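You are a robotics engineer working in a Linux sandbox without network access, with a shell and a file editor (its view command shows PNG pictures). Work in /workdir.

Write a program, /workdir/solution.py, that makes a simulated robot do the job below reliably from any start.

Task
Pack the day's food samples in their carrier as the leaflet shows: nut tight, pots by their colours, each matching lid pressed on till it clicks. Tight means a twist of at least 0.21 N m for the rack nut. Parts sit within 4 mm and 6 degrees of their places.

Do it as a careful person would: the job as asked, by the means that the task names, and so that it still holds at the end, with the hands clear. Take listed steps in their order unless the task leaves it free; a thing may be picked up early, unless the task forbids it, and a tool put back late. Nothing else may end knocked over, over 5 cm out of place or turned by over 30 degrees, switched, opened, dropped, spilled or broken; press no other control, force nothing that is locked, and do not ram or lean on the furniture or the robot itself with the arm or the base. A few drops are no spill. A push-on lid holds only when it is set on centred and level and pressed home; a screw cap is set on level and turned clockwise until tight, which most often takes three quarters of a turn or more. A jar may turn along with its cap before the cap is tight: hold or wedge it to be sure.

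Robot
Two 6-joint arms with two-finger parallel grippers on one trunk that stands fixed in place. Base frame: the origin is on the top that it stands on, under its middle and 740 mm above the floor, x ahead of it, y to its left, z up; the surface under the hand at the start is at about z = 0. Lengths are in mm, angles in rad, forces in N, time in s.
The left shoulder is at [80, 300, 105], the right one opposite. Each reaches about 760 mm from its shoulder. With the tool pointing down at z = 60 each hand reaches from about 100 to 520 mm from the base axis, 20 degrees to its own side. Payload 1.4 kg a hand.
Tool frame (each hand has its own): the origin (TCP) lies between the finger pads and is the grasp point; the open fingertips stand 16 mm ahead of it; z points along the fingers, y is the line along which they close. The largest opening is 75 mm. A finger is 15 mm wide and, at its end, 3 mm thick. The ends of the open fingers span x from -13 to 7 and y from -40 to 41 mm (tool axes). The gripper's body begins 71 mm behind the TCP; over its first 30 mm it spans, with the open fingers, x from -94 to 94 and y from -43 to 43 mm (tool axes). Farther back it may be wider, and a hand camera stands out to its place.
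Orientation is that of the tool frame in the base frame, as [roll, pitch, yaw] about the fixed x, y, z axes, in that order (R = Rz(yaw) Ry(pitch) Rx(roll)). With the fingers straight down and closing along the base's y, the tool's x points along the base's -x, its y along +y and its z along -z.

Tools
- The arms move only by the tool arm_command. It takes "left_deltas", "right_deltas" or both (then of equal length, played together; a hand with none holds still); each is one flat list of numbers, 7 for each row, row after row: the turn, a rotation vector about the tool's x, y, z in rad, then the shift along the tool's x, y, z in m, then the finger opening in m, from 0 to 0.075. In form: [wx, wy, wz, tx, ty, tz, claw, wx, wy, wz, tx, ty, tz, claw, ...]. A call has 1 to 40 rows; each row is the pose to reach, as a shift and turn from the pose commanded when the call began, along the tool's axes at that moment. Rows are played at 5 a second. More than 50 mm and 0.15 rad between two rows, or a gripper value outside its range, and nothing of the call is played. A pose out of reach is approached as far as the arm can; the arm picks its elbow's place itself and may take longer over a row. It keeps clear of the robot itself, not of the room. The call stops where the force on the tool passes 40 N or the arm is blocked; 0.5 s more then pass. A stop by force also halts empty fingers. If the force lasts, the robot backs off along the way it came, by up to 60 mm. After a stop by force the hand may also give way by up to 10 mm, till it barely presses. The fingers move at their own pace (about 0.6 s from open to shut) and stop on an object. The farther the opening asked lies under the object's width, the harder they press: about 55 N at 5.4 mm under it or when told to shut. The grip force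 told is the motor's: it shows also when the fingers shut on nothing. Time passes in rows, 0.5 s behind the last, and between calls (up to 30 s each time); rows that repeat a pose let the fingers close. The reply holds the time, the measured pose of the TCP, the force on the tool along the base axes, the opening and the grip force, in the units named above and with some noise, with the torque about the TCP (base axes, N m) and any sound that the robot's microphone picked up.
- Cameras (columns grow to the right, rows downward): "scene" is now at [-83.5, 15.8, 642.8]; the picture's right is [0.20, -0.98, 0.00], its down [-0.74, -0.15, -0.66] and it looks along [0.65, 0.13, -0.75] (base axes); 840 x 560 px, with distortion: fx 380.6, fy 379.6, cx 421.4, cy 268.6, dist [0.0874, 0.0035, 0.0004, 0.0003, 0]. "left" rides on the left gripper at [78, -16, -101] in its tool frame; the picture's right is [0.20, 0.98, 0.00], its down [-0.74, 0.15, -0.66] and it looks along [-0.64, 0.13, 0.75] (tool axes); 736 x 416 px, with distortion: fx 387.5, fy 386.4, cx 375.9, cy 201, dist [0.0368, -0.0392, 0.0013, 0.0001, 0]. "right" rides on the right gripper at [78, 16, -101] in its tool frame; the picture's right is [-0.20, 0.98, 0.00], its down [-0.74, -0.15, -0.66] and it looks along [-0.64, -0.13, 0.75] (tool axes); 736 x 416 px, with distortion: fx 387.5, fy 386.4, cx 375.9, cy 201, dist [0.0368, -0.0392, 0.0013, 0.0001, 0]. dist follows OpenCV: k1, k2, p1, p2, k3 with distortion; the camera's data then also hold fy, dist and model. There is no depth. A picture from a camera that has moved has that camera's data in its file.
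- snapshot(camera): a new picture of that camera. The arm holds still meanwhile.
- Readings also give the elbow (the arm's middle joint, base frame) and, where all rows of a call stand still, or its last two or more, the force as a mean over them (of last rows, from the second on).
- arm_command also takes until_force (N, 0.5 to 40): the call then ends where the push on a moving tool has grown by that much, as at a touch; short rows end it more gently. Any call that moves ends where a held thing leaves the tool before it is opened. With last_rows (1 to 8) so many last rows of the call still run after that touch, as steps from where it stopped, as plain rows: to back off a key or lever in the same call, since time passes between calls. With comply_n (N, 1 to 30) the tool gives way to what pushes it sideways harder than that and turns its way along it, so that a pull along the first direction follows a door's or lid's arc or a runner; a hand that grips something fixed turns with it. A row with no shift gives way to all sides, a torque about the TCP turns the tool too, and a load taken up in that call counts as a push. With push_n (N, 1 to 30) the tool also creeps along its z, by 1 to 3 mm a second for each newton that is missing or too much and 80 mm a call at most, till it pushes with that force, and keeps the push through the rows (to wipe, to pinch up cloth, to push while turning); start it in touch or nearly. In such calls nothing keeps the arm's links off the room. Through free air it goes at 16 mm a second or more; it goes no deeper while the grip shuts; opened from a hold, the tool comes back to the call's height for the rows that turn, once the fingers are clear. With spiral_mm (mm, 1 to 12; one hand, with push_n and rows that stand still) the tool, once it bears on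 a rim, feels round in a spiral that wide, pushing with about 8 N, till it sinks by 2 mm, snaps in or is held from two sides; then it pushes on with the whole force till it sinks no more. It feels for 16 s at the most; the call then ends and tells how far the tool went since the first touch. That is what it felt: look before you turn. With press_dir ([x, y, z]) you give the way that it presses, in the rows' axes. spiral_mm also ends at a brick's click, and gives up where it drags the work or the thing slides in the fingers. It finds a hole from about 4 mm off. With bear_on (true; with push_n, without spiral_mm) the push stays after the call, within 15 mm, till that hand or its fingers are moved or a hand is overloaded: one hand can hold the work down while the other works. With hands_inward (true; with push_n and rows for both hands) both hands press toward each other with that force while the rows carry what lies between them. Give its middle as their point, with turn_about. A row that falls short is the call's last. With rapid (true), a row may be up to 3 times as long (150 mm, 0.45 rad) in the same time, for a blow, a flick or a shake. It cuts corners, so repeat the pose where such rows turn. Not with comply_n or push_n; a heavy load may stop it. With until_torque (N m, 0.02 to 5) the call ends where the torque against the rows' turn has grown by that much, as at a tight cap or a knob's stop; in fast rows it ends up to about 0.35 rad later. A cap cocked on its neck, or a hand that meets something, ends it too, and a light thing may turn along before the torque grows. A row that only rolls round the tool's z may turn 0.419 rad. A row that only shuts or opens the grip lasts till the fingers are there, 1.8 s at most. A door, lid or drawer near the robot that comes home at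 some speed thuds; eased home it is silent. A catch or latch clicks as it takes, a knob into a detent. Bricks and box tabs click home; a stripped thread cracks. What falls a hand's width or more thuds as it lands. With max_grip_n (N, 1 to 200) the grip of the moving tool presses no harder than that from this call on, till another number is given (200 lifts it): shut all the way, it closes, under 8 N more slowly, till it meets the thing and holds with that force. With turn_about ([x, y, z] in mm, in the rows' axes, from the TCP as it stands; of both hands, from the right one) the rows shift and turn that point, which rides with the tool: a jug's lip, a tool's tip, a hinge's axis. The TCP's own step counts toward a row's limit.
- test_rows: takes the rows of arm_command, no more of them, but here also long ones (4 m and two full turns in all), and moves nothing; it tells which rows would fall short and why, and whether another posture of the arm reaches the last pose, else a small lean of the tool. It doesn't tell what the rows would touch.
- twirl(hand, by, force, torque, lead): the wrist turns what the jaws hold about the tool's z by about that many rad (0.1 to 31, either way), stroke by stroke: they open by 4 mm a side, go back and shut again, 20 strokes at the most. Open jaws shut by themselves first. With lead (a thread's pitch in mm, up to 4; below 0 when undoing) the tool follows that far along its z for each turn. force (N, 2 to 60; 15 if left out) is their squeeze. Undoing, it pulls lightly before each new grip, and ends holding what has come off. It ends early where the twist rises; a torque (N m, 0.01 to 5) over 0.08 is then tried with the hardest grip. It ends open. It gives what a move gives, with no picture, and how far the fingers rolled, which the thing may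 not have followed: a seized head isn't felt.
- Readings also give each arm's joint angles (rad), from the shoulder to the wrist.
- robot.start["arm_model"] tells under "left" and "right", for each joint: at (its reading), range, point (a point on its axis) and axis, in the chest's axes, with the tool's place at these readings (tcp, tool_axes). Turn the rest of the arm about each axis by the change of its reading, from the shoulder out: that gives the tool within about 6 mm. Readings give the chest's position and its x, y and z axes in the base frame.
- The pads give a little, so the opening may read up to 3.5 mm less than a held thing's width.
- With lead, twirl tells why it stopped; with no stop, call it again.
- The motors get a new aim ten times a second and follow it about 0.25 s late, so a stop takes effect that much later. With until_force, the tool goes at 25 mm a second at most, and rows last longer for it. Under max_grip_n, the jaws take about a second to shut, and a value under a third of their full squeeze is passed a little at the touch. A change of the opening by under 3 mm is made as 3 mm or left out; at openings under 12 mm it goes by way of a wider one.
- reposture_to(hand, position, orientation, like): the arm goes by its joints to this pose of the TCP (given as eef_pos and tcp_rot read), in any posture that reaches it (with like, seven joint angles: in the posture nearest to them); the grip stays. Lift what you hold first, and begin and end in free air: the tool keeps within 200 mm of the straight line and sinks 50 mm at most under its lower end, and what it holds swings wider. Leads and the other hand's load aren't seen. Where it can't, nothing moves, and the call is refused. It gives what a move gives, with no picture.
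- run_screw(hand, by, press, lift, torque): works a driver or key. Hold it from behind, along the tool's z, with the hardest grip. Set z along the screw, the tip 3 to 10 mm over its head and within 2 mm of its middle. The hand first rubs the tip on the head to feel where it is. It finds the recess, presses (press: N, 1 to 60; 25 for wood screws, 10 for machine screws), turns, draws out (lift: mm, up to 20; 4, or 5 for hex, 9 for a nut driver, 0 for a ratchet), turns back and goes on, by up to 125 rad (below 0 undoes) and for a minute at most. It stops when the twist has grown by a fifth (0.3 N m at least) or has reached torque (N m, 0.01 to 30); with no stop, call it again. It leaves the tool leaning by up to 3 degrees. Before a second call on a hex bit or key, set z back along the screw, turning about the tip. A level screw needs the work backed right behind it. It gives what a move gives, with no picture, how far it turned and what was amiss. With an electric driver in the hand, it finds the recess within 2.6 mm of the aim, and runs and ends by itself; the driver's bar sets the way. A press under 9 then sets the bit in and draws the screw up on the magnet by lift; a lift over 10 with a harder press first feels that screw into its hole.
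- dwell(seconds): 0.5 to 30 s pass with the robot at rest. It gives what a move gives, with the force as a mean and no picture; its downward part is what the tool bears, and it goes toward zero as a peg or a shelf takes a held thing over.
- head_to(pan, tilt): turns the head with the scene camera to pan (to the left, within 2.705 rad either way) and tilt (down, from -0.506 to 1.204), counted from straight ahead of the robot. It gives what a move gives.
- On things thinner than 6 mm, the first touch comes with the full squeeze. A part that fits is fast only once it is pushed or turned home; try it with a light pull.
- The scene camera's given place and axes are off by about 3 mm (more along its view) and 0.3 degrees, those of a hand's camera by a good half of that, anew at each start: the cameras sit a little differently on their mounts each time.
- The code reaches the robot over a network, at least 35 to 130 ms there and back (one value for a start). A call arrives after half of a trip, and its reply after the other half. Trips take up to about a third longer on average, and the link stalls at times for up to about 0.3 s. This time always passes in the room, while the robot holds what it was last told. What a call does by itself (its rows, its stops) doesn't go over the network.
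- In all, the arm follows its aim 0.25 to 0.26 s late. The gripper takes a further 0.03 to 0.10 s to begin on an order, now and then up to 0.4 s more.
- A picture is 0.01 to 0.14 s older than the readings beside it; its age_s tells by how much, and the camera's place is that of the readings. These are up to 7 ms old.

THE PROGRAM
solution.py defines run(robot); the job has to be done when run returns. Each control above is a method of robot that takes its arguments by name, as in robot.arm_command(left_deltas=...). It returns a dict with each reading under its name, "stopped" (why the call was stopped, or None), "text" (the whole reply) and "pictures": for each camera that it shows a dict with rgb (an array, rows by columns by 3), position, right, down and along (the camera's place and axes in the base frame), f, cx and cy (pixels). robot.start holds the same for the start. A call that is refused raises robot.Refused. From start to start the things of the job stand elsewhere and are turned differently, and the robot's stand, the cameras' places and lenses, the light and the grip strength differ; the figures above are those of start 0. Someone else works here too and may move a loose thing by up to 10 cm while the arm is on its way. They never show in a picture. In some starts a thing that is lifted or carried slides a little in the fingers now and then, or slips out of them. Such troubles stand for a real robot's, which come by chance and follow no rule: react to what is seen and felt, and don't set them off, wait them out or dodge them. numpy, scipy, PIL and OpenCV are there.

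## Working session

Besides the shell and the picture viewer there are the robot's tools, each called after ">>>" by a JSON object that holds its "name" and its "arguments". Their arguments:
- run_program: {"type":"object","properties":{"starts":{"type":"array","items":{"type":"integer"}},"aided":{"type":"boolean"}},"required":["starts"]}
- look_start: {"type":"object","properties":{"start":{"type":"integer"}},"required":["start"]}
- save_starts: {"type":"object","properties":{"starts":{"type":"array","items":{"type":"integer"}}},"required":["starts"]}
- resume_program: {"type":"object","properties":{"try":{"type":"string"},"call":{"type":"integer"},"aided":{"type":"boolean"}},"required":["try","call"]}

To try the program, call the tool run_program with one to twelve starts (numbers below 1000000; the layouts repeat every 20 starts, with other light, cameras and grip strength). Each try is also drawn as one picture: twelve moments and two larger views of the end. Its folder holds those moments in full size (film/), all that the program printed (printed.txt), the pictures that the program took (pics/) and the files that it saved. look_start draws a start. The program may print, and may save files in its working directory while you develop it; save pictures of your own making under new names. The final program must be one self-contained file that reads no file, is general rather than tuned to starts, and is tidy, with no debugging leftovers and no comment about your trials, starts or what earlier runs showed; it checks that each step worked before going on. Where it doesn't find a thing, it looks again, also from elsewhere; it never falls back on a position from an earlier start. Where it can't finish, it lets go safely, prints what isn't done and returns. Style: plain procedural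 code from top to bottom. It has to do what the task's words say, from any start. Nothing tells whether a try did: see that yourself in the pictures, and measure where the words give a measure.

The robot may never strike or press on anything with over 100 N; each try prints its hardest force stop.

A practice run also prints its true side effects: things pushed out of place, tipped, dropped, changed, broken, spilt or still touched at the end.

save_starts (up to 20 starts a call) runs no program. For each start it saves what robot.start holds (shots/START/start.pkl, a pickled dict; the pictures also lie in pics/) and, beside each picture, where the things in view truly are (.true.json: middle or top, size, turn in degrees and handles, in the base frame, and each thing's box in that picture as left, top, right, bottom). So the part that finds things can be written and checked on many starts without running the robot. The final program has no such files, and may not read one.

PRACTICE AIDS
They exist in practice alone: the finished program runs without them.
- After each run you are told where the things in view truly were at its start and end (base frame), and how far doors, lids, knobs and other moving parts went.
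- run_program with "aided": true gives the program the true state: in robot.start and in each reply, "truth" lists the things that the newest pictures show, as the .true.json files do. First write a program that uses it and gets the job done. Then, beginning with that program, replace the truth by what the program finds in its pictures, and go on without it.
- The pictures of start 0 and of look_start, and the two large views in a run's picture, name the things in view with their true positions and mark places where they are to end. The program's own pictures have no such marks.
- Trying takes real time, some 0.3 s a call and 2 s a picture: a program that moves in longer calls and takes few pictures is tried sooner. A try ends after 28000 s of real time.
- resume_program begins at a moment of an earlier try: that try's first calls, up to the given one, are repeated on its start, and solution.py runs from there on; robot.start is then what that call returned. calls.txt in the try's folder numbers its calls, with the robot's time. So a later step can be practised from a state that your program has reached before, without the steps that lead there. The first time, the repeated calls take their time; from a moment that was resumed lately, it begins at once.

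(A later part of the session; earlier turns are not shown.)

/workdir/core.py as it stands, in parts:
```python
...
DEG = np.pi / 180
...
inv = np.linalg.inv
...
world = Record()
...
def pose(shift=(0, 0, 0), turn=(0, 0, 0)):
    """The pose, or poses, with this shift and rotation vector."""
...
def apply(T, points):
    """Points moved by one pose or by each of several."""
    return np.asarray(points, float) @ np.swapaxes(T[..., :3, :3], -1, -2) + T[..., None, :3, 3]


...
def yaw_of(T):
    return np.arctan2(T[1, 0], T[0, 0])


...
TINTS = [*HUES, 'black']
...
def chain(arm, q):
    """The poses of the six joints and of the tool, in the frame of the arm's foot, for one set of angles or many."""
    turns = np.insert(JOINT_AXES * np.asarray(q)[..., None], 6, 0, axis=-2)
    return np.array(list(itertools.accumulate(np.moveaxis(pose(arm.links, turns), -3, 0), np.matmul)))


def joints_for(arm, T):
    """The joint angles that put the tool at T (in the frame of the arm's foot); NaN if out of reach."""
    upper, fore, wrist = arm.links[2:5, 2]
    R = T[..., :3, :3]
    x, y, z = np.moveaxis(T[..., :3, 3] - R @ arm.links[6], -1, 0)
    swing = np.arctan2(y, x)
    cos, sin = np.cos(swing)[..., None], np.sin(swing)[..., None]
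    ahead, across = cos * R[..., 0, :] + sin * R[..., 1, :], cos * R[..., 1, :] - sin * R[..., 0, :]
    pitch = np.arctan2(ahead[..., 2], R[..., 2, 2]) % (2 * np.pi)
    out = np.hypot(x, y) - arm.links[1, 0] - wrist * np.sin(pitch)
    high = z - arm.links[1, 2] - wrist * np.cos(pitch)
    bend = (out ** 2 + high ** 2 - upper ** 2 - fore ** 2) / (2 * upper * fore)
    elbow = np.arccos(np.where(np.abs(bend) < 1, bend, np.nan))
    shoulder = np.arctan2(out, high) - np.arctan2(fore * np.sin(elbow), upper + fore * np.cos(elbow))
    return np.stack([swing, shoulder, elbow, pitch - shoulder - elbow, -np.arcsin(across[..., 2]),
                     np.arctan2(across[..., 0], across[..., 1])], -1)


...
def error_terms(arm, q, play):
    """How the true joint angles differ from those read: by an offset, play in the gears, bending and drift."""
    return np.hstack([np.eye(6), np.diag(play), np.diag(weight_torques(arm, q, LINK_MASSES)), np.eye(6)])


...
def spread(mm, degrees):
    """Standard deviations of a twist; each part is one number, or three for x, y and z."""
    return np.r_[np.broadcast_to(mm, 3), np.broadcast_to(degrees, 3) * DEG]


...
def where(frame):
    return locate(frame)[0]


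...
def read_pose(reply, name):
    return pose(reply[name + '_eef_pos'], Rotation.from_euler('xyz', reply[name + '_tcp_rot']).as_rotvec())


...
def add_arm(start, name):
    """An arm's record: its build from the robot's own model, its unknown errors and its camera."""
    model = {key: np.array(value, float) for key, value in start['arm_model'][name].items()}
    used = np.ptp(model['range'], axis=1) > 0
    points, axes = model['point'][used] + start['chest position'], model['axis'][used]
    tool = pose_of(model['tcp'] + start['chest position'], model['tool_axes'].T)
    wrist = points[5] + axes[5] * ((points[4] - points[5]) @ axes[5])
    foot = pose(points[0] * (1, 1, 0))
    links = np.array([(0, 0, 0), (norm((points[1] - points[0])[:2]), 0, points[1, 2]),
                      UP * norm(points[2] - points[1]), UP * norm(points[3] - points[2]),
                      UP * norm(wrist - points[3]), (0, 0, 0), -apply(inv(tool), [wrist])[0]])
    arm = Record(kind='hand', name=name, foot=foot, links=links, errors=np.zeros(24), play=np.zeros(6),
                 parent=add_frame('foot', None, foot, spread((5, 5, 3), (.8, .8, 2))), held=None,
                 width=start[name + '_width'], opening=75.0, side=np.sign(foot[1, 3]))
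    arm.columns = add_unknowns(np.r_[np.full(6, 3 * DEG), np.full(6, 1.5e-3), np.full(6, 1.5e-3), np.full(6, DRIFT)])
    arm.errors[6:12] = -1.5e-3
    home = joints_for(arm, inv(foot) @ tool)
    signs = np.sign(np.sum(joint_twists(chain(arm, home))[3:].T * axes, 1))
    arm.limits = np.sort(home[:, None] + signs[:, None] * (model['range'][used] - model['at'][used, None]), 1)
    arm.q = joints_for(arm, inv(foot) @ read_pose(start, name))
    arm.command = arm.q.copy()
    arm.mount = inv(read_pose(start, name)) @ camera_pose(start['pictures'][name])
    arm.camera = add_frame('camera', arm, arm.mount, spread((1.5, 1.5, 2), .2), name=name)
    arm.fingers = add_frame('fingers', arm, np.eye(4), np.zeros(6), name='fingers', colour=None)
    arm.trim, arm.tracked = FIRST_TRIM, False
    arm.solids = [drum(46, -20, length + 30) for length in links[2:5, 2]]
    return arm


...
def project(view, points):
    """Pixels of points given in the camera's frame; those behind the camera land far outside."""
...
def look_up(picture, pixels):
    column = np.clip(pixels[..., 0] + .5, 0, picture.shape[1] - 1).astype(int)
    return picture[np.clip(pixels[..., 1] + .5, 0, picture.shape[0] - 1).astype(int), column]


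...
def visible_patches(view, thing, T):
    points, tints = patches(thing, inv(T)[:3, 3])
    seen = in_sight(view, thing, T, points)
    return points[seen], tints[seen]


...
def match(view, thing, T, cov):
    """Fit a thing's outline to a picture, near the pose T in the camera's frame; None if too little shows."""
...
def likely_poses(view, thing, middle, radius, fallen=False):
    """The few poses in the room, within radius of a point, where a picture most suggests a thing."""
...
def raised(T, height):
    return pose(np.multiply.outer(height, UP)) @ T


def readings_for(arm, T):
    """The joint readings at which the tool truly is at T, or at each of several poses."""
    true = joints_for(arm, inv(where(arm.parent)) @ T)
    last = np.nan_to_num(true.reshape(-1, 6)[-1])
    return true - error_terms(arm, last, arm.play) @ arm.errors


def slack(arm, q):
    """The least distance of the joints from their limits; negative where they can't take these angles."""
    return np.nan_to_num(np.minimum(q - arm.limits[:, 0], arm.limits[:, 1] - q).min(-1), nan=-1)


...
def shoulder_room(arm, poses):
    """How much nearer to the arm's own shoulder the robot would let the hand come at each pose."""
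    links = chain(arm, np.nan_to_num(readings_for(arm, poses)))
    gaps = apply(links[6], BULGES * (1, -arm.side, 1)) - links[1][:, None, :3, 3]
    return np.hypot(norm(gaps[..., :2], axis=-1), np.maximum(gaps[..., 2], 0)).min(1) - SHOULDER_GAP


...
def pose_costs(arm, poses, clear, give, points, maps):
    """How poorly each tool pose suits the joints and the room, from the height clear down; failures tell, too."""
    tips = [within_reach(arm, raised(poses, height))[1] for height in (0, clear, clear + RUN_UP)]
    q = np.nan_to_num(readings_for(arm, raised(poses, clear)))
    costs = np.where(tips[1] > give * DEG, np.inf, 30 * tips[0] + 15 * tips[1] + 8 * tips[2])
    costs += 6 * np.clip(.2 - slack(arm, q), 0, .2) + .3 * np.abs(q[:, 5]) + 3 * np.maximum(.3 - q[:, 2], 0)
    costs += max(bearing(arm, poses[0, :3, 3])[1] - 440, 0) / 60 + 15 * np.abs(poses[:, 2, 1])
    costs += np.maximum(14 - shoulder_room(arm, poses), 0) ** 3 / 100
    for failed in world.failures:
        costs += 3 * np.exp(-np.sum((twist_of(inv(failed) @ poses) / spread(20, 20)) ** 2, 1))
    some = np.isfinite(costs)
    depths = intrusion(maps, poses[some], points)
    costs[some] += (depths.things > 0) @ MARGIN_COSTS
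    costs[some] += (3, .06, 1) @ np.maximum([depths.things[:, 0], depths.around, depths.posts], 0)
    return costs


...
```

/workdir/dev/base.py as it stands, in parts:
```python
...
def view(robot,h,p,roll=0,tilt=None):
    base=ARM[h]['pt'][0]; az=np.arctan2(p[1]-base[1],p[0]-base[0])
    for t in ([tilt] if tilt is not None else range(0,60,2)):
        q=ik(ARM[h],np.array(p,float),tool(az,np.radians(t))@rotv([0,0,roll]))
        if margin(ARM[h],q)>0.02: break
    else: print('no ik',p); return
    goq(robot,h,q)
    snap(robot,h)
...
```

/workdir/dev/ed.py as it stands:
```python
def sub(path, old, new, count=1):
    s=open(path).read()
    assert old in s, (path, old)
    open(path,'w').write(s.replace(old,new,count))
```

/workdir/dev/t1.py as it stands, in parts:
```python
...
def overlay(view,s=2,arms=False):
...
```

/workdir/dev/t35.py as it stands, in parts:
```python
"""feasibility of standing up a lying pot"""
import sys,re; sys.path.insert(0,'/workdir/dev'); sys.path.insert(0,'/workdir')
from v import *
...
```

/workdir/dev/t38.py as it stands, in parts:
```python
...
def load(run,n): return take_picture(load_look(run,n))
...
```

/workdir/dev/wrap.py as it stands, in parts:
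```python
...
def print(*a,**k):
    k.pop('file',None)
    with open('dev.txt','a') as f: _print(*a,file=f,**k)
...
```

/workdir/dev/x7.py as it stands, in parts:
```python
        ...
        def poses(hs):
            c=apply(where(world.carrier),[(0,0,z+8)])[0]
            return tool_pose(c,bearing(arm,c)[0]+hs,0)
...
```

```bash
cd /workdir; cat dev/ed.py; cat > /tmp/e1.py <<'E'
import sys;sys.path.insert(0,'/workdir/dev')
from ed import sub
sub('src/c_filter.py','''"""The joint angles that put the tool at T (in the frame of the arm's foot); NaN if out of reach."""''','''"""The joint angles that put the tool at T (in the frame of the arm's foot); out of reach, the elbow's is 0."""''')
sub('src/c_filter.py','elbow = np.arccos(np.where(np.abs(bend) < 1, bend, np.nan))','elbow = np.arccos(np.clip(bend, -1, 1))')
sub('src/c_filter.py','''    arm.q = joints_for(arm, inv(foot) @ read_pose(start, name))
''','''    arm.limits[2, 0] = .1  # the elbow stays bent
    arm.q = joints_for(arm, inv(foot) @ read_pose(start, name))
''')
sub('src/e_move.py','''    """The joint readings at which the tool truly is at T, or at each of several poses."""
    true = joints_for(arm, inv(where(arm.parent)) @ T)
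    last = np.nan_to_num(true.reshape(-1, 6)[-1])
    return true - error_terms(arm, last, arm.play) @ arm.errors
''','''    """The joint readings at which the tool truly is at T, or at each of several poses; as joints_for, out of reach."""
    true = joints_for(arm, inv(where(arm.parent)) @ T)
    errors = error_terms(arm, true.reshape(-1, 6)[-1], arm.play) @ arm.errors
    return np.where(true[..., 2:3] > 0, true - errors, true)
''')
sub('src/e_move.py','return np.nan_to_num(np.minimum(q - arm.limits[:, 0], arm.limits[:, 1] - q).min(-1), nan=-1)','return np.minimum(q - arm.limits[:, 0], arm.limits[:, 1] - q).min(-1)')
sub('src/f_plan.py','links = chain(arm, np.nan_to_num(readings_for(arm, poses)))','links = chain(arm, readings_for(arm, poses))')
sub('src/f_plan.py','q = np.nan_to_num(readings_for(arm, raised(poses, clear)))','q = readings_for(arm, raised(poses, clear))')
sub('src/f_plan.py',' + .3 * np.abs(q[:, 5]) + 3 * np.maximum(.3 - q[:, 2], 0)',' + .3 * np.abs(q[:, 5])')
E
python /tmp/e1.py; dev/build.sh; grep -n nan core.py; cat dev/t1.py; cat dev/t2.py; ls shots | tr '\n' ' '; cat runs/044_start61/dev.txt | cut -c1-200 | head -60
```

```text
def sub(path, old, new, count=1):
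    s=open(path).read()
    assert old in s, (path, old)
    open(path,'w').write(s.replace(old,new,count))
import sys; sys.path.insert(0,'.')
from core import *
import core,pickle,json,time
np.set_printoptions(precision=2,suppress=True,linewidth=200)
FOOD={'lentil':'red','omelette':'blue','salad':'green','custard':'yellow'}
def truth_list(things):
    out=[];k=0
    for t in things:
        n=t['name'];th=None
        if n=='sample carrier': th=world.carrier
        elif n=='cold pack': th=world.packs[k];k+=1
        elif n=='pot rack': th=world.rack
        elif n=='rack nut': th=world.nut
        elif n.endswith('sample pot'): th=world.pots[FOOD[n.split()[0]]]
        elif n.endswith('pot lid'): th=world.lids[n.split()[0]]
        if th: out.append((th,pose((*t['centre'][:2],t['foot_top_z'][0]),(0,0,t['yaw']*DEG))))
    return out
def overlay(view,s=2,arms=False):
    im=cv2.resize(view.lens['rgb'],None,fx=s,fy=s,interpolation=cv2.INTER_CUBIC)
    def dot(q,c,r=18): cv2.circle(im,tuple(int(round(v)) for v in np.clip((q+.5)*s-.5,-9999,9999)*16),r,c,-1,cv2.LINE_AA,4)
    for th in world.things:
        if not th.found: continue
        T=relate(th,view.camera)[0];E,_=visible_outline(view,th,T)
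        if len(E):
            u,n=project_edges(view,T,E);m,ex=nearest_edges(view,u,n,E[:,9],2)
            for q,ok in zip(u,ex&(abs(m)<.9)): dot(q,(0,255,0) if ok else (255,0,255))
    if arms:
        C=where(view.camera);g=np.mgrid[4:im.shape[1]//s:6,4:im.shape[0]//s:6].reshape(2,-1).T.astype(float);L=view.lens
        xy=cv2.undistortPoints(g[:,None],np.array([[L['f'],0,L['cx']],[0,L['fy'],L['cy']],[0,0,1]]),L['dist'])[:,0]
        for q in g[hidden(apply(C,np.c_[xy,np.ones(len(g))]*1500),C[:3,3],view.arms,2.5)]: dot(q,(255,0,0),14)
    return im
if __name__=='__main__':
  for k in map(int,sys.argv[1:]):
    s=pickle.load(open(f'shots/{k}/start.pkl','rb'));set_up(Record(start=s))
    if k==0: print(world.left.links,world.left.limits.T,world.left.q,world.right.limits.T,world.right.q,twist_of(inv(world.left.foot@chain(world.left,world.left.q)[6])@read_pose(s,'left')))
    for th,T in truth_list(json.load(open(f'shots/{k}/pics/000_scene.true.json'))['things']):
        th.T=T;th.found=True;loosen(th,spread((.5,.5,.3),(.2,.2,.5)))
    ims=[]
    for cam in (world.scene,world.left.camera,world.right.camera):
        v=develop(cam,s['pictures'][cam.name])
        for th in world.things:
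            t0=time.time();T,H=relate(th,cam);m=match(v,th,T,H@world.cov@H.T)
            if m is None: continue
            print(k,cam.name,th.name.ljust(12),'share %.2f n %d hits %.2f col %.2f t %.2f'%(m.share,m.count,m.hits,m.coloured,time.time()-t0),twist_of(inv(T)@m.T)/spread(1,1))
            if m.merit>.55 and m.share>.3: correct(th,cam,m.T,m.information,m.pull)
        cv2.imwrite(f'v/o_{cam.name}.png',overlay(v,2,True)[...,::-1])
import sys; sys.path.insert(0,'dev')
from t1 import *
om=core.match;LOGM=[]
def m2(*a):
    f=om(*a)
    if f: LOGM.append((round(f.merit,2),round(f.share,2)))
    return f
core.match=m2
for k in map(int,sys.argv[1:]):
    s=pickle.load(open(f'shots/{k}/start.pkl','rb'));set_up(Record(start=s))
    tr=truth_list(json.load(open(f'shots/{k}/pics/000_scene.true.json'))['things'])
    v=develop(world.scene,s['pictures']['scene']);t0=time.time();out=[]
    for th in world.things:
        LOGM.clear();ok=search(v,th);c=[T for t,T in tr if t.name==th.name]
        e=min([norm(T[:2,3]-th.T[:2,3])+(100*abs(wrap(yaw_of(T)-yaw_of(th.T),SYMMETRY[th.kind])) if th.kind in SYMMETRY else 0) for T in c]+[999])
        L=sorted([l for l in LOGM if l[1]>.45],reverse=True)+[(0,0)]*2
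        out.append('%s %.0f %.2f/%.2f'%(th.name[0]+th.kind[0],e,L[0][0],L[1][0]))
        if not ok or e>11: print('   !!',k,th.name,ok,e,th.T[:2,3],[T[:2,3] for T in c],[(float(a),float(b)) for a,b in LOGM])
    print(k,'%.1fs'%(time.time()-t0),' | '.join(out))
0 1 10 11 12 13 14 15 16 17 18 19 2 3 4 5 6 7 8 9   look 5 scene: 
  look search scene carrier False ['0.29/1.0', '0.19/0.5', '0.18/0.6']
  look search scene rack True ['0.93/1.0', '0.43/1.0', '0.41/1.0']
  look search scene cold pack 1 True ['0.94/1.0', '0.94/1.0', '0.51/1.0']
  look search scene cold pack 2 True ['0.94/1.0', '0.57/1.0', '0.51/1.0']
  look search scene red lid True ['0.94/1.0', '0.52/1.0', '0.43/1.0']
  look search scene blue lid True ['0.90/1.0', '0.49/0.8', '0.44/1.0']
  look search scene green lid True ['0.95/1.0', '0.56/1.0', '0.53/1.0']
  look search scene yellow lid True ['0.89/1.0', '0.83/1.0', '0.63/1.0']
  look search scene red pot True ['0.90/1.0', '0.38/1.0', '0.31/1.0']
  look search scene blue pot True ['0.59/1.0', '0.41/1.0', '0.26/1.0']
  look search scene green pot True ['0.86/1.0', '0.84/1.0', '0.82/1.0']
  look search scene yellow pot True ['0.61/0.8', '0.41/0.5', '0.38/1.0']
  look search scene nut True ['0.97/1.0', '0.48/1.0']
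  look 6 scene: rack 0.93/1.0 0.0,0.0 | cp1 0.93/1.0 0.0,0.0 | cp2 0.94/1.0 0.0,0.0 | rlid 0.94/1.0 0.0,0.0 | blid 0.82/1.0 0.0,0.0 | glid 0.98/1.0 0.0,0.0 | rpot 0.91/1.0 0.0,0.0 | bpot 0.63/1.0 0.0,
  look search scene carrier False ['0.47/0.3', '0.28/1.0', '0.19/0.5']
the parts are not in sight
  look 11 scene: 
  look search scene carrier False ['0.29/1.0', '0.18/0.6', '0.18/0.6']
  look search scene rack True ['0.93/1.0', '0.43/1.0', '0.34/1.0']
  look search scene cold pack 1 True ['0.94/1.0', '0.93/1.0', '0.48/1.0']
  look search scene cold pack 2 True ['0.93/1.0', '0.44/1.0', '0.39/0.9']
  look search scene red lid True ['0.92/1.0', '0.43/1.0', '0.41/1.0']
  look search scene blue lid True ['0.90/1.0', '0.49/0.8', '0.43/1.0']
  look search scene green lid True ['0.97/1.0', '0.57/1.0', '0.53/1.0']
  look search scene yellow lid True ['0.89/1.0', '0.86/1.0', '0.60/1.0']
  look search scene red pot True ['0.94/1.0', '0.34/1.0', '0.31/1.0']
  look search scene blue pot True ['0.57/1.0', '0.43/1.0', '0.26/1.0']
  look search scene green pot True ['0.89/1.0', '0.87/1.0', '0.85/1.0']
  look search scene yellow pot True ['0.61/0.8', '0.39/0.4', '0.38/1.0']
  look search scene nut True ['0.97/1.0', '0.54/1.0']
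  look 12 scene: rack 0.93/1.0 0.0,0.0 | cp1 0.94/1.0 0.0,0.0 | cp2 0.94/1.0 0.0,0.0 | rlid 0.94/1.0 0.0,0.0 | blid 0.82/1.0 0.0,0.0 | glid 0.98/1.0 0.0,0.0 | rpot 0.90/1.0 0.0,0.0 | bpot 0.59/1.0 0.0
  look search scene carrier False ['0.43/0.3', '0.29/1.0', '0.20/0.6']
the parts are not in sight
  look 17 scene: 
  look search scene carrier False ['0.29/1.0', '0.18/0.6', '0.18/0.5']
  look search scene rack True ['0.93/1.0', '0.43/1.0', '0.34/1.0']
  look search scene cold pack 1 True ['0.94/1.0', '0.93/1.0', '0.51/1.0']
  look search scene cold pack 2 True ['0.93/1.0', '0.44/1.0', '0.43/0.9']
  look search scene red lid True ['0.94/1.0', '0.52/1.0', '0.41/1.0']
  look search scene blue lid True ['0.90/1.0', '0.49/0.8', '0.43/1.0']
  look search scene green lid True ['0.97/1.0', '0.55/1.0', '0.52/1.0']
  look search scene yellow lid True ['0.89/1.0', '0.84/1.0', '0.62/1.0']
  look search scene red pot True ['0.93/1.0', '0.32/1.0', '0.31/1.0']
  look search scene blue pot True ['0.59/1.0', '0.40/1.0', '0.26/1.0']
  look search scene green pot True ['0.87/1.0', '0.85/1.0', '0.82/1.0']
  look search scene yellow pot True ['0.61/0.8', '0.46/0.4', '0.37/1.0']
  look search scene nut True ['0.97/1.0', '0.54/1.0']
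  look 18 scene: rack 0.93/1.0 0.0,0.0 | cp1 0.94/1.0 0.0,0.0 | cp2 0.94/1.0 0.0,0.0 | rlid 0.94/1.0 0.0,0.0 | blid 0.82/1.0 0.0,0.0 | glid 0.98/1.0 0.0,0.0 | rpot 0.93/1.0 0.0,0.0 | bpot 0.62/1.0 0.0
  look search scene carrier False ['0.43/0.3', '0.28/1.0', '0.20/0.6']
the parts are not in sight
Not done: the job (the work place cannot be made out)
END calls 18 t 55.2 cpu 44
```

View /workdir/runs/044_start61/pics/006_scene.png

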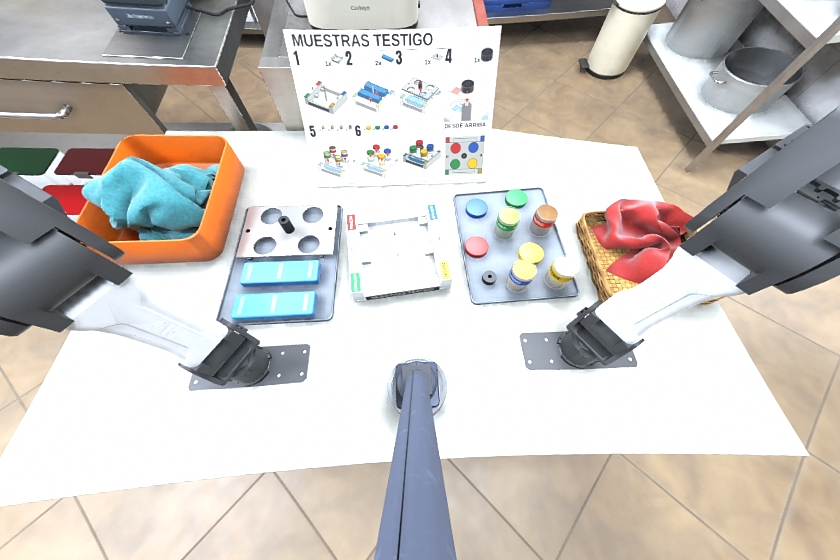

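```bash
cd /workdir; cat > dev/t40.py <<'E'
import sys;sys.path.insert(0,'dev')
from t38 import *
from t1 import overlay
run='044_start61';view=load(run,6);th=world.carrier
for T in likely_poses(view,th,(0,0),1e3): print(T[:3,3],yaw_of(T)/DEG)
T=pose((279,32,0),(0,0,-84*DEG));th.T=T
fit=match(view,th,inv(where(view.camera))@T,np.diag(spread((3,3,1.5),(.85,.85,3))**2));print(fit.merit,fit.share,fit.twist)
pts,tints=visible_patches(view,th,fit.T);px=project(view,apply(fit.T,pts))
soft=cv2.GaussianBlur(view.image,(0,0),1);chroma = soft @ np.exp(2j * np.pi * np.arange(3) / 3) / (soft.mean(2) + 8)
np.set_printoptions(precision=2)
for t in set(tints): c=look_up(chroma,px[tints==t]);print(TINTS[t],np.abs(c),np.angle(c)/DEG,look_up(view.lens['rgb'],px[tints==t]).tolist())
th.T=where(view.camera)@fit.T;th.found=True
im=overlay(view,5)[185*5:320*5,325*5:470*5];raw=cv2.resize(view.lens['rgb'],None,fx=5,fy=5,interpolation=cv2.INTER_CUBIC)[185*5:320*5,325*5:470*5]
cv2.imwrite('v/m.png',np.hstack([raw,im])[...,::-1])
E
python dev/t40.py; for d in runs/0[34]*_start*; do grep -m1 'search scene carrier' $d/dev.txt 2>/dev/null | sed "s|^|$(basename $d)|" | awk '{print $1,$6,$7,$8}'; done | sort -k3 | awk '{k=$1; sub(/.*_/,"",k); if(!(k in s)){s[k]=1; print}}' | head -30
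```

```text
[272.  32.   0.] -83.99999999999997
[426. 494.   0.] 0.0
[ 244. -465.    0.] 168.0
[ 237. -451.    0.] 168.0
[ 195. -472.    0.] -96.0
[ 258. -458.    0.] 162.00000000000003
0.2975206611570248 1.0 [-1.28 -2.56 -0.51 -0.   -0.    0.  ]
red [0.14 0.25 0.28 0.17] [-2.76 -1.92 -0.69 -1.7 ] [[255, 247, 249], [213, 132, 134], [229, 150, 150], [255, 246, 248]]
yellow [0.33 0.36 0.3  0.36] [58.55 59.23 59.45 58.91] [[255, 255, 176], [255, 254, 165], [255, 255, 178], [245, 239, 146]]
green [0.21 0.31 0.35 0.2 ] [161.57 154.56 154.77 165.22] [[226, 255, 255], [145, 239, 194], [138, 242, 195], [195, 250, 237]]
blue [0.17 0.26 0.27 0.2 ] [-170.5  -163.23 -165.72 -171.28] [[233, 255, 255], [143, 202, 233], [145, 206, 233], [223, 255, 255]]
044_start61 False ['0.29/1.0', '0.19/0.5',
041_start49 True ['0.80/1.0', '0.64/1.0',
034_start114 True ['0.83/1.0', '0.49/1.0',
042_start62 True ['0.87/1.0', '0.53/1.0',
031_start34 True ['0.90/1.0', '0.59/1.0',
042_start55 True ['0.91/1.0', '0.44/1.0',
034_start111 True ['0.92/1.0', '0.46/1.0',
044_start69 True ['0.92/1.0', '0.61/1.0',
042_start57 True ['0.92/1.0', '0.62/1.0',
030_start47 True ['0.92/1.0', '0.91/1.0',
042_start54 True ['0.93/1.0', '0.66/1.0',
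041_start48 True ['0.93/1.0', '0.67/1.0',
041_start40 True ['0.93/1.0', '0.68/1.0',
030_start42 True ['0.93/1.0', '0.92/1.0',
041_start41 True ['0.93/1.0', '0.93/1.0',
034_start115 True ['0.94/1.0', '0.52/1.0',
031_start33 True ['0.94/1.0', '0.57/1.0',
033_start107 True ['0.94/1.0', '0.57/1.0',
041_start43 True ['0.94/1.0', '0.58/1.0',
044_start75 True ['0.94/1.0', '0.62/1.0',
034_start109 True ['0.94/1.0', '0.66/1.0',
042_start52 True ['0.94/1.0', '0.68/1.0',
041_start46 True ['0.94/1.0', '0.82/1.0',
042_start67 True ['0.94/1.0', '0.89/1.0',
031_start35 True ['0.94/1.0', '0.93/1.0',
036_start131 True ['0.94/1.0', '0.94/1.0',
034_start106 True ['0.95/1.0', '0.57/1.0',
044_start65 True ['0.95/1.0', '0.58/1.0',
034_start112 True ['0.95/1.0', '0.60/1.0',
042_start59 True ['0.95/1.0', '0.60/1.0',
```

View /workdir/v/m.png

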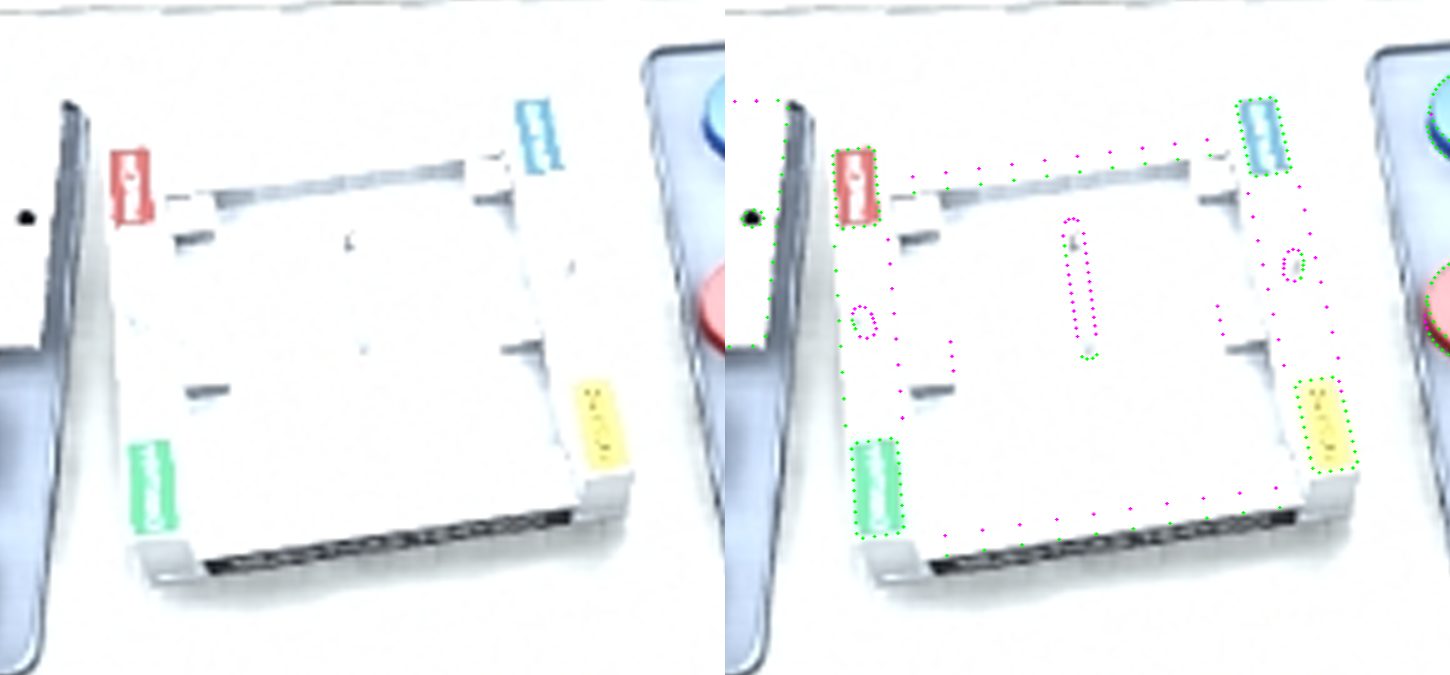

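>>> {"name": "save_starts", "arguments": {"starts": [1000,1001,1002,1003,1004,1005,1006,1007,1008,1009,1010,1011,1012,1013,1014,1015,1016,1017,1018,1019]}}

```text
shots/1000: start.pkl, pics/000_scene.true.json, pics/000_right.true.json, pics/000_left.true.json
shots/1001: start.pkl, pics/000_scene.true.json, pics/000_right.true.json, pics/000_left.true.json
shots/1002: start.pkl, pics/000_scene.true.json, pics/000_right.true.json, pics/000_left.true.json
shots/1003: start.pkl, pics/000_scene.true.json, pics/000_right.true.json, pics/000_left.true.json
shots/1004: start.pkl, pics/000_scene.true.json, pics/000_right.true.json, pics/000_left.true.json
shots/1005: start.pkl, pics/000_scene.true.json, pics/000_right.true.json, pics/000_left.true.json
shots/1006: start.pkl, pics/000_scene.true.json, pics/000_right.true.json, pics/000_left.true.json
shots/1007: start.pkl, pics/000_scene.true.json, pics/000_right.true.json, pics/000_left.true.json
shots/1008: start.pkl, pics/000_scene.true.json, pics/000_right.true.json, pics/000_left.true.json
shots/1009: start.pkl, pics/000_scene.true.json, pics/000_right.true.json, pics/000_left.true.json
shots/1010: start.pkl, pics/000_scene.true.json, pics/000_right.true.json, pics/000_left.true.json
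shots/1011: start.pkl, pics/000_scene.true.json, pics/000_right.true.json, pics/000_left.true.json
shots/1012: start.pkl, pics/000_scene.true.json, pics/000_right.true.json, pics/000_left.true.json
shots/1013: start.pkl, pics/000_scene.true.json, pics/000_right.true.json, pics/000_left.true.json
shots/1014: start.pkl, pics/000_scene.true.json, pics/000_right.true.json, pics/000_left.true.json
shots/1015: start.pkl, pics/000_scene.true.json, pics/000_right.true.json, pics/000_left.true.json
shots/1016: start.pkl, pics/000_scene.true.json, pics/000_right.true.json, pics/000_left.true.json
shots/1017: start.pkl, pics/000_scene.true.json, pics/000_right.true.json, pics/000_left.true.json
shots/1018: start.pkl, pics/000_scene.true.json, pics/000_right.true.json, pics/000_left.true.json
shots/1019: start.pkl, pics/000_scene.true.json, pics/000_right.true.json, pics/000_left.true.json
```

>>> {"name": "save_starts", "arguments": {"starts": [1020,1021,1022,1023,1024,1025,1026,1027,1028,1029,1030,1031,1032,1033,1034,1035,1036,1037,1038,1039]}}

```text
shots/1020: start.pkl, pics/000_scene.true.json, pics/000_right.true.json, pics/000_left.true.json
shots/1021: start.pkl, pics/000_scene.true.json, pics/000_right.true.json, pics/000_left.true.json
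shots/1022: start.pkl, pics/000_scene.true.json, pics/000_right.true.json, pics/000_left.true.json
shots/1023: start.pkl, pics/000_scene.true.json, pics/000_right.true.json, pics/000_left.true.json
shots/1024: start.pkl, pics/000_scene.true.json, pics/000_right.true.json, pics/000_left.true.json
shots/1025: start.pkl, pics/000_scene.true.json, pics/000_right.true.json, pics/000_left.true.json
shots/1026: start.pkl, pics/000_scene.true.json, pics/000_right.true.json, pics/000_left.true.json
shots/1027: start.pkl, pics/000_scene.true.json, pics/000_right.true.json, pics/000_left.true.json
shots/1028: start.pkl, pics/000_scene.true.json, pics/000_right.true.json, pics/000_left.true.json
shots/1029: start.pkl, pics/000_scene.true.json, pics/000_right.true.json, pics/000_left.true.json
shots/1030: start.pkl, pics/000_scene.true.json, pics/000_right.true.json, pics/000_left.true.json
shots/1031: start.pkl, pics/000_scene.true.json, pics/000_right.true.json, pics/000_left.true.json
shots/1032: start.pkl, pics/000_scene.true.json, pics/000_right.true.json, pics/000_left.true.json
shots/1033: start.pkl, pics/000_scene.true.json, pics/000_right.true.json, pics/000_left.true.json
shots/1034: start.pkl, pics/000_scene.true.json, pics/000_right.true.json, pics/000_left.true.json
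shots/1035: start.pkl, pics/000_scene.true.json, pics/000_right.true.json, pics/000_left.true.json
shots/1036: start.pkl, pics/000_scene.true.json, pics/000_right.true.json, pics/000_left.true.json
shots/1037: start.pkl, pics/000_scene.true.json, pics/000_right.true.json, pics/000_left.true.json
shots/1038: start.pkl, pics/000_scene.true.json, pics/000_right.true.json, pics/000_left.true.json
shots/1039: start.pkl, pics/000_scene.true.json, pics/000_right.true.json, pics/000_left.true.json
```

>>> {"name": "save_starts", "arguments": {"starts": [1040,1041,1042,1043,1044,1045,1046,1047,1048,1049,1050,1051,1052,1053,1054,1055,1056,1057,1058,1059]}}

```text
shots/1040: start.pkl, pics/000_scene.true.json, pics/000_right.true.json, pics/000_left.true.json
shots/1041: start.pkl, pics/000_scene.true.json, pics/000_right.true.json, pics/000_left.true.json
shots/1042: start.pkl, pics/000_scene.true.json, pics/000_right.true.json, pics/000_left.true.json
shots/1043: start.pkl, pics/000_scene.true.json, pics/000_right.true.json, pics/000_left.true.json
shots/1044: start.pkl, pics/000_scene.true.json, pics/000_right.true.json, pics/000_left.true.json
shots/1045: start.pkl, pics/000_scene.true.json, pics/000_right.true.json, pics/000_left.true.json
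shots/1046: start.pkl, pics/000_scene.true.json, pics/000_right.true.json, pics/000_left.true.json
shots/1047: start.pkl, pics/000_scene.true.json, pics/000_right.true.json, pics/000_left.true.json
shots/1048: start.pkl, pics/000_scene.true.json, pics/000_right.true.json, pics/000_left.true.json
shots/1049: start.pkl, pics/000_scene.true.json, pics/000_right.true.json, pics/000_left.true.json
shots/1050: start.pkl, pics/000_scene.true.json, pics/000_right.true.json, pics/000_left.true.json
shots/1051: start.pkl, pics/000_scene.true.json, pics/000_right.true.json, pics/000_left.true.json
shots/1052: start.pkl, pics/000_scene.true.json, pics/000_right.true.json, pics/000_left.true.json
shots/1053: start.pkl, pics/000_scene.true.json, pics/000_right.true.json, pics/000_left.true.json
shots/1054: start.pkl, pics/000_scene.true.json, pics/000_right.true.json, pics/000_left.true.json
shots/1055: start.pkl, pics/000_scene.true.json, pics/000_right.true.json, pics/000_left.true.json
shots/1056: start.pkl, pics/000_scene.true.json, pics/000_right.true.json, pics/000_left.true.json
shots/1057: start.pkl, pics/000_scene.true.json, pics/000_right.true.json, pics/000_left.true.json
shots/1058: start.pkl, pics/000_scene.true.json, pics/000_right.true.json, pics/000_left.true.json
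shots/1059: start.pkl, pics/000_scene.true.json, pics/000_right.true.json, pics/000_left.true.json
```

>>> {"name": "save_starts", "arguments": {"starts": [1060,1061,1062,1063,1064,1065,1066,1067,1068,1069,1070,1071,1072,1073,1074,1075,1076,1077,1078,1079]}}

```text
shots/1060: start.pkl, pics/000_scene.true.json, pics/000_right.true.json, pics/000_left.true.json
shots/1061: start.pkl, pics/000_scene.true.json, pics/000_right.true.json, pics/000_left.true.json
shots/1062: start.pkl, pics/000_scene.true.json, pics/000_right.true.json, pics/000_left.true.json
shots/1063: start.pkl, pics/000_scene.true.json, pics/000_right.true.json, pics/000_left.true.json
shots/1064: start.pkl, pics/000_scene.true.json, pics/000_right.true.json, pics/000_left.true.json
shots/1065: start.pkl, pics/000_scene.true.json, pics/000_right.true.json, pics/000_left.true.json
shots/1066: start.pkl, pics/000_scene.true.json, pics/000_right.true.json, pics/000_left.true.json
shots/1067: start.pkl, pics/000_scene.true.json, pics/000_right.true.json, pics/000_left.true.json
shots/1068: start.pkl, pics/000_scene.true.json, pics/000_right.true.json, pics/000_left.true.json
shots/1069: start.pkl, pics/000_scene.true.json, pics/000_right.true.json, pics/000_left.true.json
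shots/1070: start.pkl, pics/000_scene.true.json, pics/000_right.true.json, pics/000_left.true.json
shots/1071: start.pkl, pics/000_scene.true.json, pics/000_right.true.json, pics/000_left.true.json
shots/1072: start.pkl, pics/000_scene.true.json, pics/000_right.true.json, pics/000_left.true.json
shots/1073: start.pkl, pics/000_scene.true.json, pics/000_right.true.json, pics/000_left.true.json
shots/1074: start.pkl, pics/000_scene.true.json, pics/000_right.true.json, pics/000_left.true.json
shots/1075: start.pkl, pics/000_scene.true.json, pics/000_right.true.json, pics/000_left.true.json
shots/1076: start.pkl, pics/000_scene.true.json, pics/000_right.true.json, pics/000_left.true.json
shots/1077: start.pkl, pics/000_scene.true.json, pics/000_right.true.json, pics/000_left.true.json
shots/1078: start.pkl, pics/000_scene.true.json, pics/000_right.true.json, pics/000_left.true.json
shots/1079: start.pkl, pics/000_scene.true.json, pics/000_right.true.json, pics/000_left.true.json
```

>>> {"name": "save_starts", "arguments": {"starts": [1080,1081,1082,1083,1084,1085,1086,1087,1088,1089,1090,1091,1092,1093,1094,1095,1096,1097,1098,1099]}}

```text
shots/1080: start.pkl, pics/000_scene.true.json, pics/000_right.true.json, pics/000_left.true.json
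shots/1081: start.pkl, pics/000_scene.true.json, pics/000_right.true.json, pics/000_left.true.json
shots/1082: start.pkl, pics/000_scene.true.json, pics/000_right.true.json, pics/000_left.true.json
shots/1083: start.pkl, pics/000_scene.true.json, pics/000_right.true.json, pics/000_left.true.json
shots/1084: start.pkl, pics/000_scene.true.json, pics/000_right.true.json, pics/000_left.true.json
shots/1085: start.pkl, pics/000_scene.true.json, pics/000_right.true.json, pics/000_left.true.json
shots/1086: start.pkl, pics/000_scene.true.json, pics/000_right.true.json, pics/000_left.true.json
shots/1087: start.pkl, pics/000_scene.true.json, pics/000_right.true.json, pics/000_left.true.json
shots/1088: start.pkl, pics/000_scene.true.json, pics/000_right.true.json, pics/000_left.true.json
shots/1089: start.pkl, pics/000_scene.true.json, pics/000_right.true.json, pics/000_left.true.json
shots/1090: start.pkl, pics/000_scene.true.json, pics/000_right.true.json, pics/000_left.true.json
shots/1091: start.pkl, pics/000_scene.true.json, pics/000_right.true.json, pics/000_left.true.json
shots/1092: start.pkl, pics/000_scene.true.json, pics/000_right.true.json, pics/000_left.true.json
shots/1093: start.pkl, pics/000_scene.true.json, pics/000_right.true.json, pics/000_left.true.json
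shots/1094: start.pkl, pics/000_scene.true.json, pics/000_right.true.json, pics/000_left.true.json
shots/1095: start.pkl, pics/000_scene.true.json, pics/000_right.true.json, pics/000_left.true.json
shots/1096: start.pkl, pics/000_scene.true.json, pics/000_right.true.json, pics/000_left.true.json
shots/1097: start.pkl, pics/000_scene.true.json, pics/000_right.true.json, pics/000_left.true.json
shots/1098: start.pkl, pics/000_scene.true.json, pics/000_right.true.json, pics/000_left.true.json
shots/1099: start.pkl, pics/000_scene.true.json, pics/000_right.true.json, pics/000_left.true.json
```

>>> {"name": "save_starts", "arguments": {"starts": [1100,1101,1102,1103,1104,1105,1106,1107,1108,1109,1110,1111,1112,1113,1114,1115,1116,1117,1118,1119]}}

```text
shots/1100: start.pkl, pics/000_scene.true.json, pics/000_right.true.json, pics/000_left.true.json
shots/1101: start.pkl, pics/000_scene.true.json, pics/000_right.true.json, pics/000_left.true.json
shots/1102: start.pkl, pics/000_scene.true.json, pics/000_right.true.json, pics/000_left.true.json
shots/1103: start.pkl, pics/000_scene.true.json, pics/000_right.true.json, pics/000_left.true.json
shots/1104: start.pkl, pics/000_scene.true.json, pics/000_right.true.json, pics/000_left.true.json
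shots/1105: start.pkl, pics/000_scene.true.json, pics/000_right.true.json, pics/000_left.true.json
shots/1106: start.pkl, pics/000_scene.true.json, pics/000_right.true.json, pics/000_left.true.json
shots/1107: start.pkl, pics/000_scene.true.json, pics/000_right.true.json, pics/000_left.true.json
shots/1108: start.pkl, pics/000_scene.true.json, pics/000_right.true.json, pics/000_left.true.json
shots/1109: start.pkl, pics/000_scene.true.json, pics/000_right.true.json, pics/000_left.true.json
shots/1110: start.pkl, pics/000_scene.true.json, pics/000_right.true.json, pics/000_left.true.json
shots/1111: start.pkl, pics/000_scene.true.json, pics/000_right.true.json, pics/000_left.true.json
shots/1112: start.pkl, pics/000_scene.true.json, pics/000_right.true.json, pics/000_left.true.json
shots/1113: start.pkl, pics/000_scene.true.json, pics/000_right.true.json, pics/000_left.true.json
shots/1114: start.pkl, pics/000_scene.true.json, pics/000_right.true.json, pics/000_left.true.json
shots/1115: start.pkl, pics/000_scene.true.json, pics/000_right.true.json, pics/000_left.true.json
shots/1116: start.pkl, pics/000_scene.true.json, pics/000_right.true.json, pics/000_left.true.json
shots/1117: start.pkl, pics/000_scene.true.json, pics/000_right.true.json, pics/000_left.true.json
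shots/1118: start.pkl, pics/000_scene.true.json, pics/000_right.true.json, pics/000_left.true.json
shots/1119: start.pkl, pics/000_scene.true.json, pics/000_right.true.json, pics/000_left.true.json
```

>>> {"name": "save_starts", "arguments": {"starts": [1120,1121,1122,1123,1124,1125,1126,1127,1128,1129,1130,1131,1132,1133,1134,1135,1136,1137,1138,1139]}}

```text
shots/1120: start.pkl, pics/000_scene.true.json, pics/000_right.true.json, pics/000_left.true.json
shots/1121: start.pkl, pics/000_scene.true.json, pics/000_right.true.json, pics/000_left.true.json
shots/1122: start.pkl, pics/000_scene.true.json, pics/000_right.true.json, pics/000_left.true.json
shots/1123: start.pkl, pics/000_scene.true.json, pics/000_right.true.json, pics/000_left.true.json
shots/1124: start.pkl, pics/000_scene.true.json, pics/000_right.true.json, pics/000_left.true.json
shots/1125: start.pkl, pics/000_scene.true.json, pics/000_right.true.json, pics/000_left.true.json
shots/1126: start.pkl, pics/000_scene.true.json, pics/000_right.true.json, pics/000_left.true.json
shots/1127: start.pkl, pics/000_scene.true.json, pics/000_right.true.json, pics/000_left.true.json
shots/1128: start.pkl, pics/000_scene.true.json, pics/000_right.true.json, pics/000_left.true.json
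shots/1129: start.pkl, pics/000_scene.true.json, pics/000_right.true.json, pics/000_left.true.json
shots/1130: start.pkl, pics/000_scene.true.json, pics/000_right.true.json, pics/000_left.true.json
shots/1131: start.pkl, pics/000_scene.true.json, pics/000_right.true.json, pics/000_left.true.json
shots/1132: start.pkl, pics/000_scene.true.json, pics/000_right.true.json, pics/000_left.true.json
shots/1133: start.pkl, pics/000_scene.true.json, pics/000_right.true.json, pics/000_left.true.json
shots/1134: start.pkl, pics/000_scene.true.json, pics/000_right.true.json, pics/000_left.true.json
shots/1135: start.pkl, pics/000_scene.true.json, pics/000_right.true.json, pics/000_left.true.json
shots/1136: start.pkl, pics/000_scene.true.json, pics/000_right.true.json, pics/000_left.true.json
shots/1137: start.pkl, pics/000_scene.true.json, pics/000_right.true.json, pics/000_left.true.json
shots/1138: start.pkl, pics/000_scene.true.json, pics/000_right.true.json, pics/000_left.true.json
shots/1139: start.pkl, pics/000_scene.true.json, pics/000_right.true.json, pics/000_left.true.json
```

>>> {"name": "save_starts", "arguments": {"starts": [1140,1141,1142,1143,1144,1145,1146,1147,1148,1149,1150,1151,1152,1153,1154,1155,1156,1157,1158,1159]}}

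```text
shots/1140: start.pkl, pics/000_scene.true.json, pics/000_right.true.json, pics/000_left.true.json
shots/1141: start.pkl, pics/000_scene.true.json, pics/000_right.true.json, pics/000_left.true.json
shots/1142: start.pkl, pics/000_scene.true.json, pics/000_right.true.json, pics/000_left.true.json
shots/1143: start.pkl, pics/000_scene.true.json, pics/000_right.true.json, pics/000_left.true.json
shots/1144: start.pkl, pics/000_scene.true.json, pics/000_right.true.json, pics/000_left.true.json
shots/1145: start.pkl, pics/000_scene.true.json, pics/000_right.true.json, pics/000_left.true.json
shots/1146: start.pkl, pics/000_scene.true.json, pics/000_right.true.json, pics/000_left.true.json
shots/1147: start.pkl, pics/000_scene.true.json, pics/000_right.true.json, pics/000_left.true.json
shots/1148: start.pkl, pics/000_scene.true.json, pics/000_right.true.json, pics/000_left.true.json
shots/1149: start.pkl, pics/000_scene.true.json, pics/000_right.true.json, pics/000_left.true.json
shots/1150: start.pkl, pics/000_scene.true.json, pics/000_right.true.json, pics/000_left.true.json
shots/1151: start.pkl, pics/000_scene.true.json, pics/000_right.true.json, pics/000_left.true.json
shots/1152: start.pkl, pics/000_scene.true.json, pics/000_right.true.json, pics/000_left.true.json
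shots/1153: start.pkl, pics/000_scene.true.json, pics/000_right.true.json, pics/000_left.true.json
shots/1154: start.pkl, pics/000_scene.true.json, pics/000_right.true.json, pics/000_left.true.json
shots/1155: start.pkl, pics/000_scene.true.json, pics/000_right.true.json, pics/000_left.true.json
shots/1156: start.pkl, pics/000_scene.true.json, pics/000_right.true.json, pics/000_left.true.json
shots/1157: start.pkl, pics/000_scene.true.json, pics/000_right.true.json, pics/000_left.true.json
shots/1158: start.pkl, pics/000_scene.true.json, pics/000_right.true.json, pics/000_left.true.json
shots/1159: start.pkl, pics/000_scene.true.json, pics/000_right.true.json, pics/000_left.true.json
```

>>> {"name": "save_starts", "arguments": {"starts": [1160,1161,1162,1163,1164,1165,1166,1167,1168,1169,1170,1171,1172,1173,1174,1175,1176,1177,1178,61]}}

```text
shots/1160: start.pkl, pics/000_scene.true.json, pics/000_right.true.json, pics/000_left.true.json
shots/1161: start.pkl, pics/000_scene.true.json, pics/000_right.true.json, pics/000_left.true.json
shots/1162: start.pkl, pics/000_scene.true.json, pics/000_right.true.json, pics/000_left.true.json
shots/1163: start.pkl, pics/000_scene.true.json, pics/000_right.true.json, pics/000_left.true.json
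shots/1164: start.pkl, pics/000_scene.true.json, pics/000_right.true.json, pics/000_left.true.json
shots/1165: start.pkl, pics/000_scene.true.json, pics/000_right.true.json, pics/000_left.true.json
shots/1166: start.pkl, pics/000_scene.true.json, pics/000_right.true.json, pics/000_left.true.json
shots/1167: start.pkl, pics/000_scene.true.json, pics/000_right.true.json, pics/000_left.true.json
shots/1168: start.pkl, pics/000_scene.true.json, pics/000_right.true.json, pics/000_left.true.json
shots/1169: start.pkl, pics/000_scene.true.json, pics/000_right.true.json, pics/000_left.true.json
shots/1170: start.pkl, pics/000_scene.true.json, pics/000_right.true.json, pics/000_left.true.json
shots/1171: start.pkl, pics/000_scene.true.json, pics/000_right.true.json, pics/000_left.true.json
shots/1172: start.pkl, pics/000_scene.true.json, pics/000_right.true.json, pics/000_left.true.json
shots/1173: start.pkl, pics/000_scene.true.json, pics/000_right.true.json, pics/000_left.true.json
shots/1174: start.pkl, pics/000_scene.true.json, pics/000_right.true.json, pics/000_left.true.json
shots/1175: start.pkl, pics/000_scene.true.json, pics/000_right.true.json, pics/000_left.true.json
shots/1176: start.pkl, pics/000_scene.true.json, pics/000_right.true.json, pics/000_left.true.json
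shots/1177: start.pkl, pics/000_scene.true.json, pics/000_right.true.json, pics/000_left.true.json
shots/1178: start.pkl, pics/000_scene.true.json, pics/000_right.true.json, pics/000_left.true.json
shots/61: start.pkl, pics/000_scene.true.json, pics/000_right.true.json, pics/000_left.true.json
```

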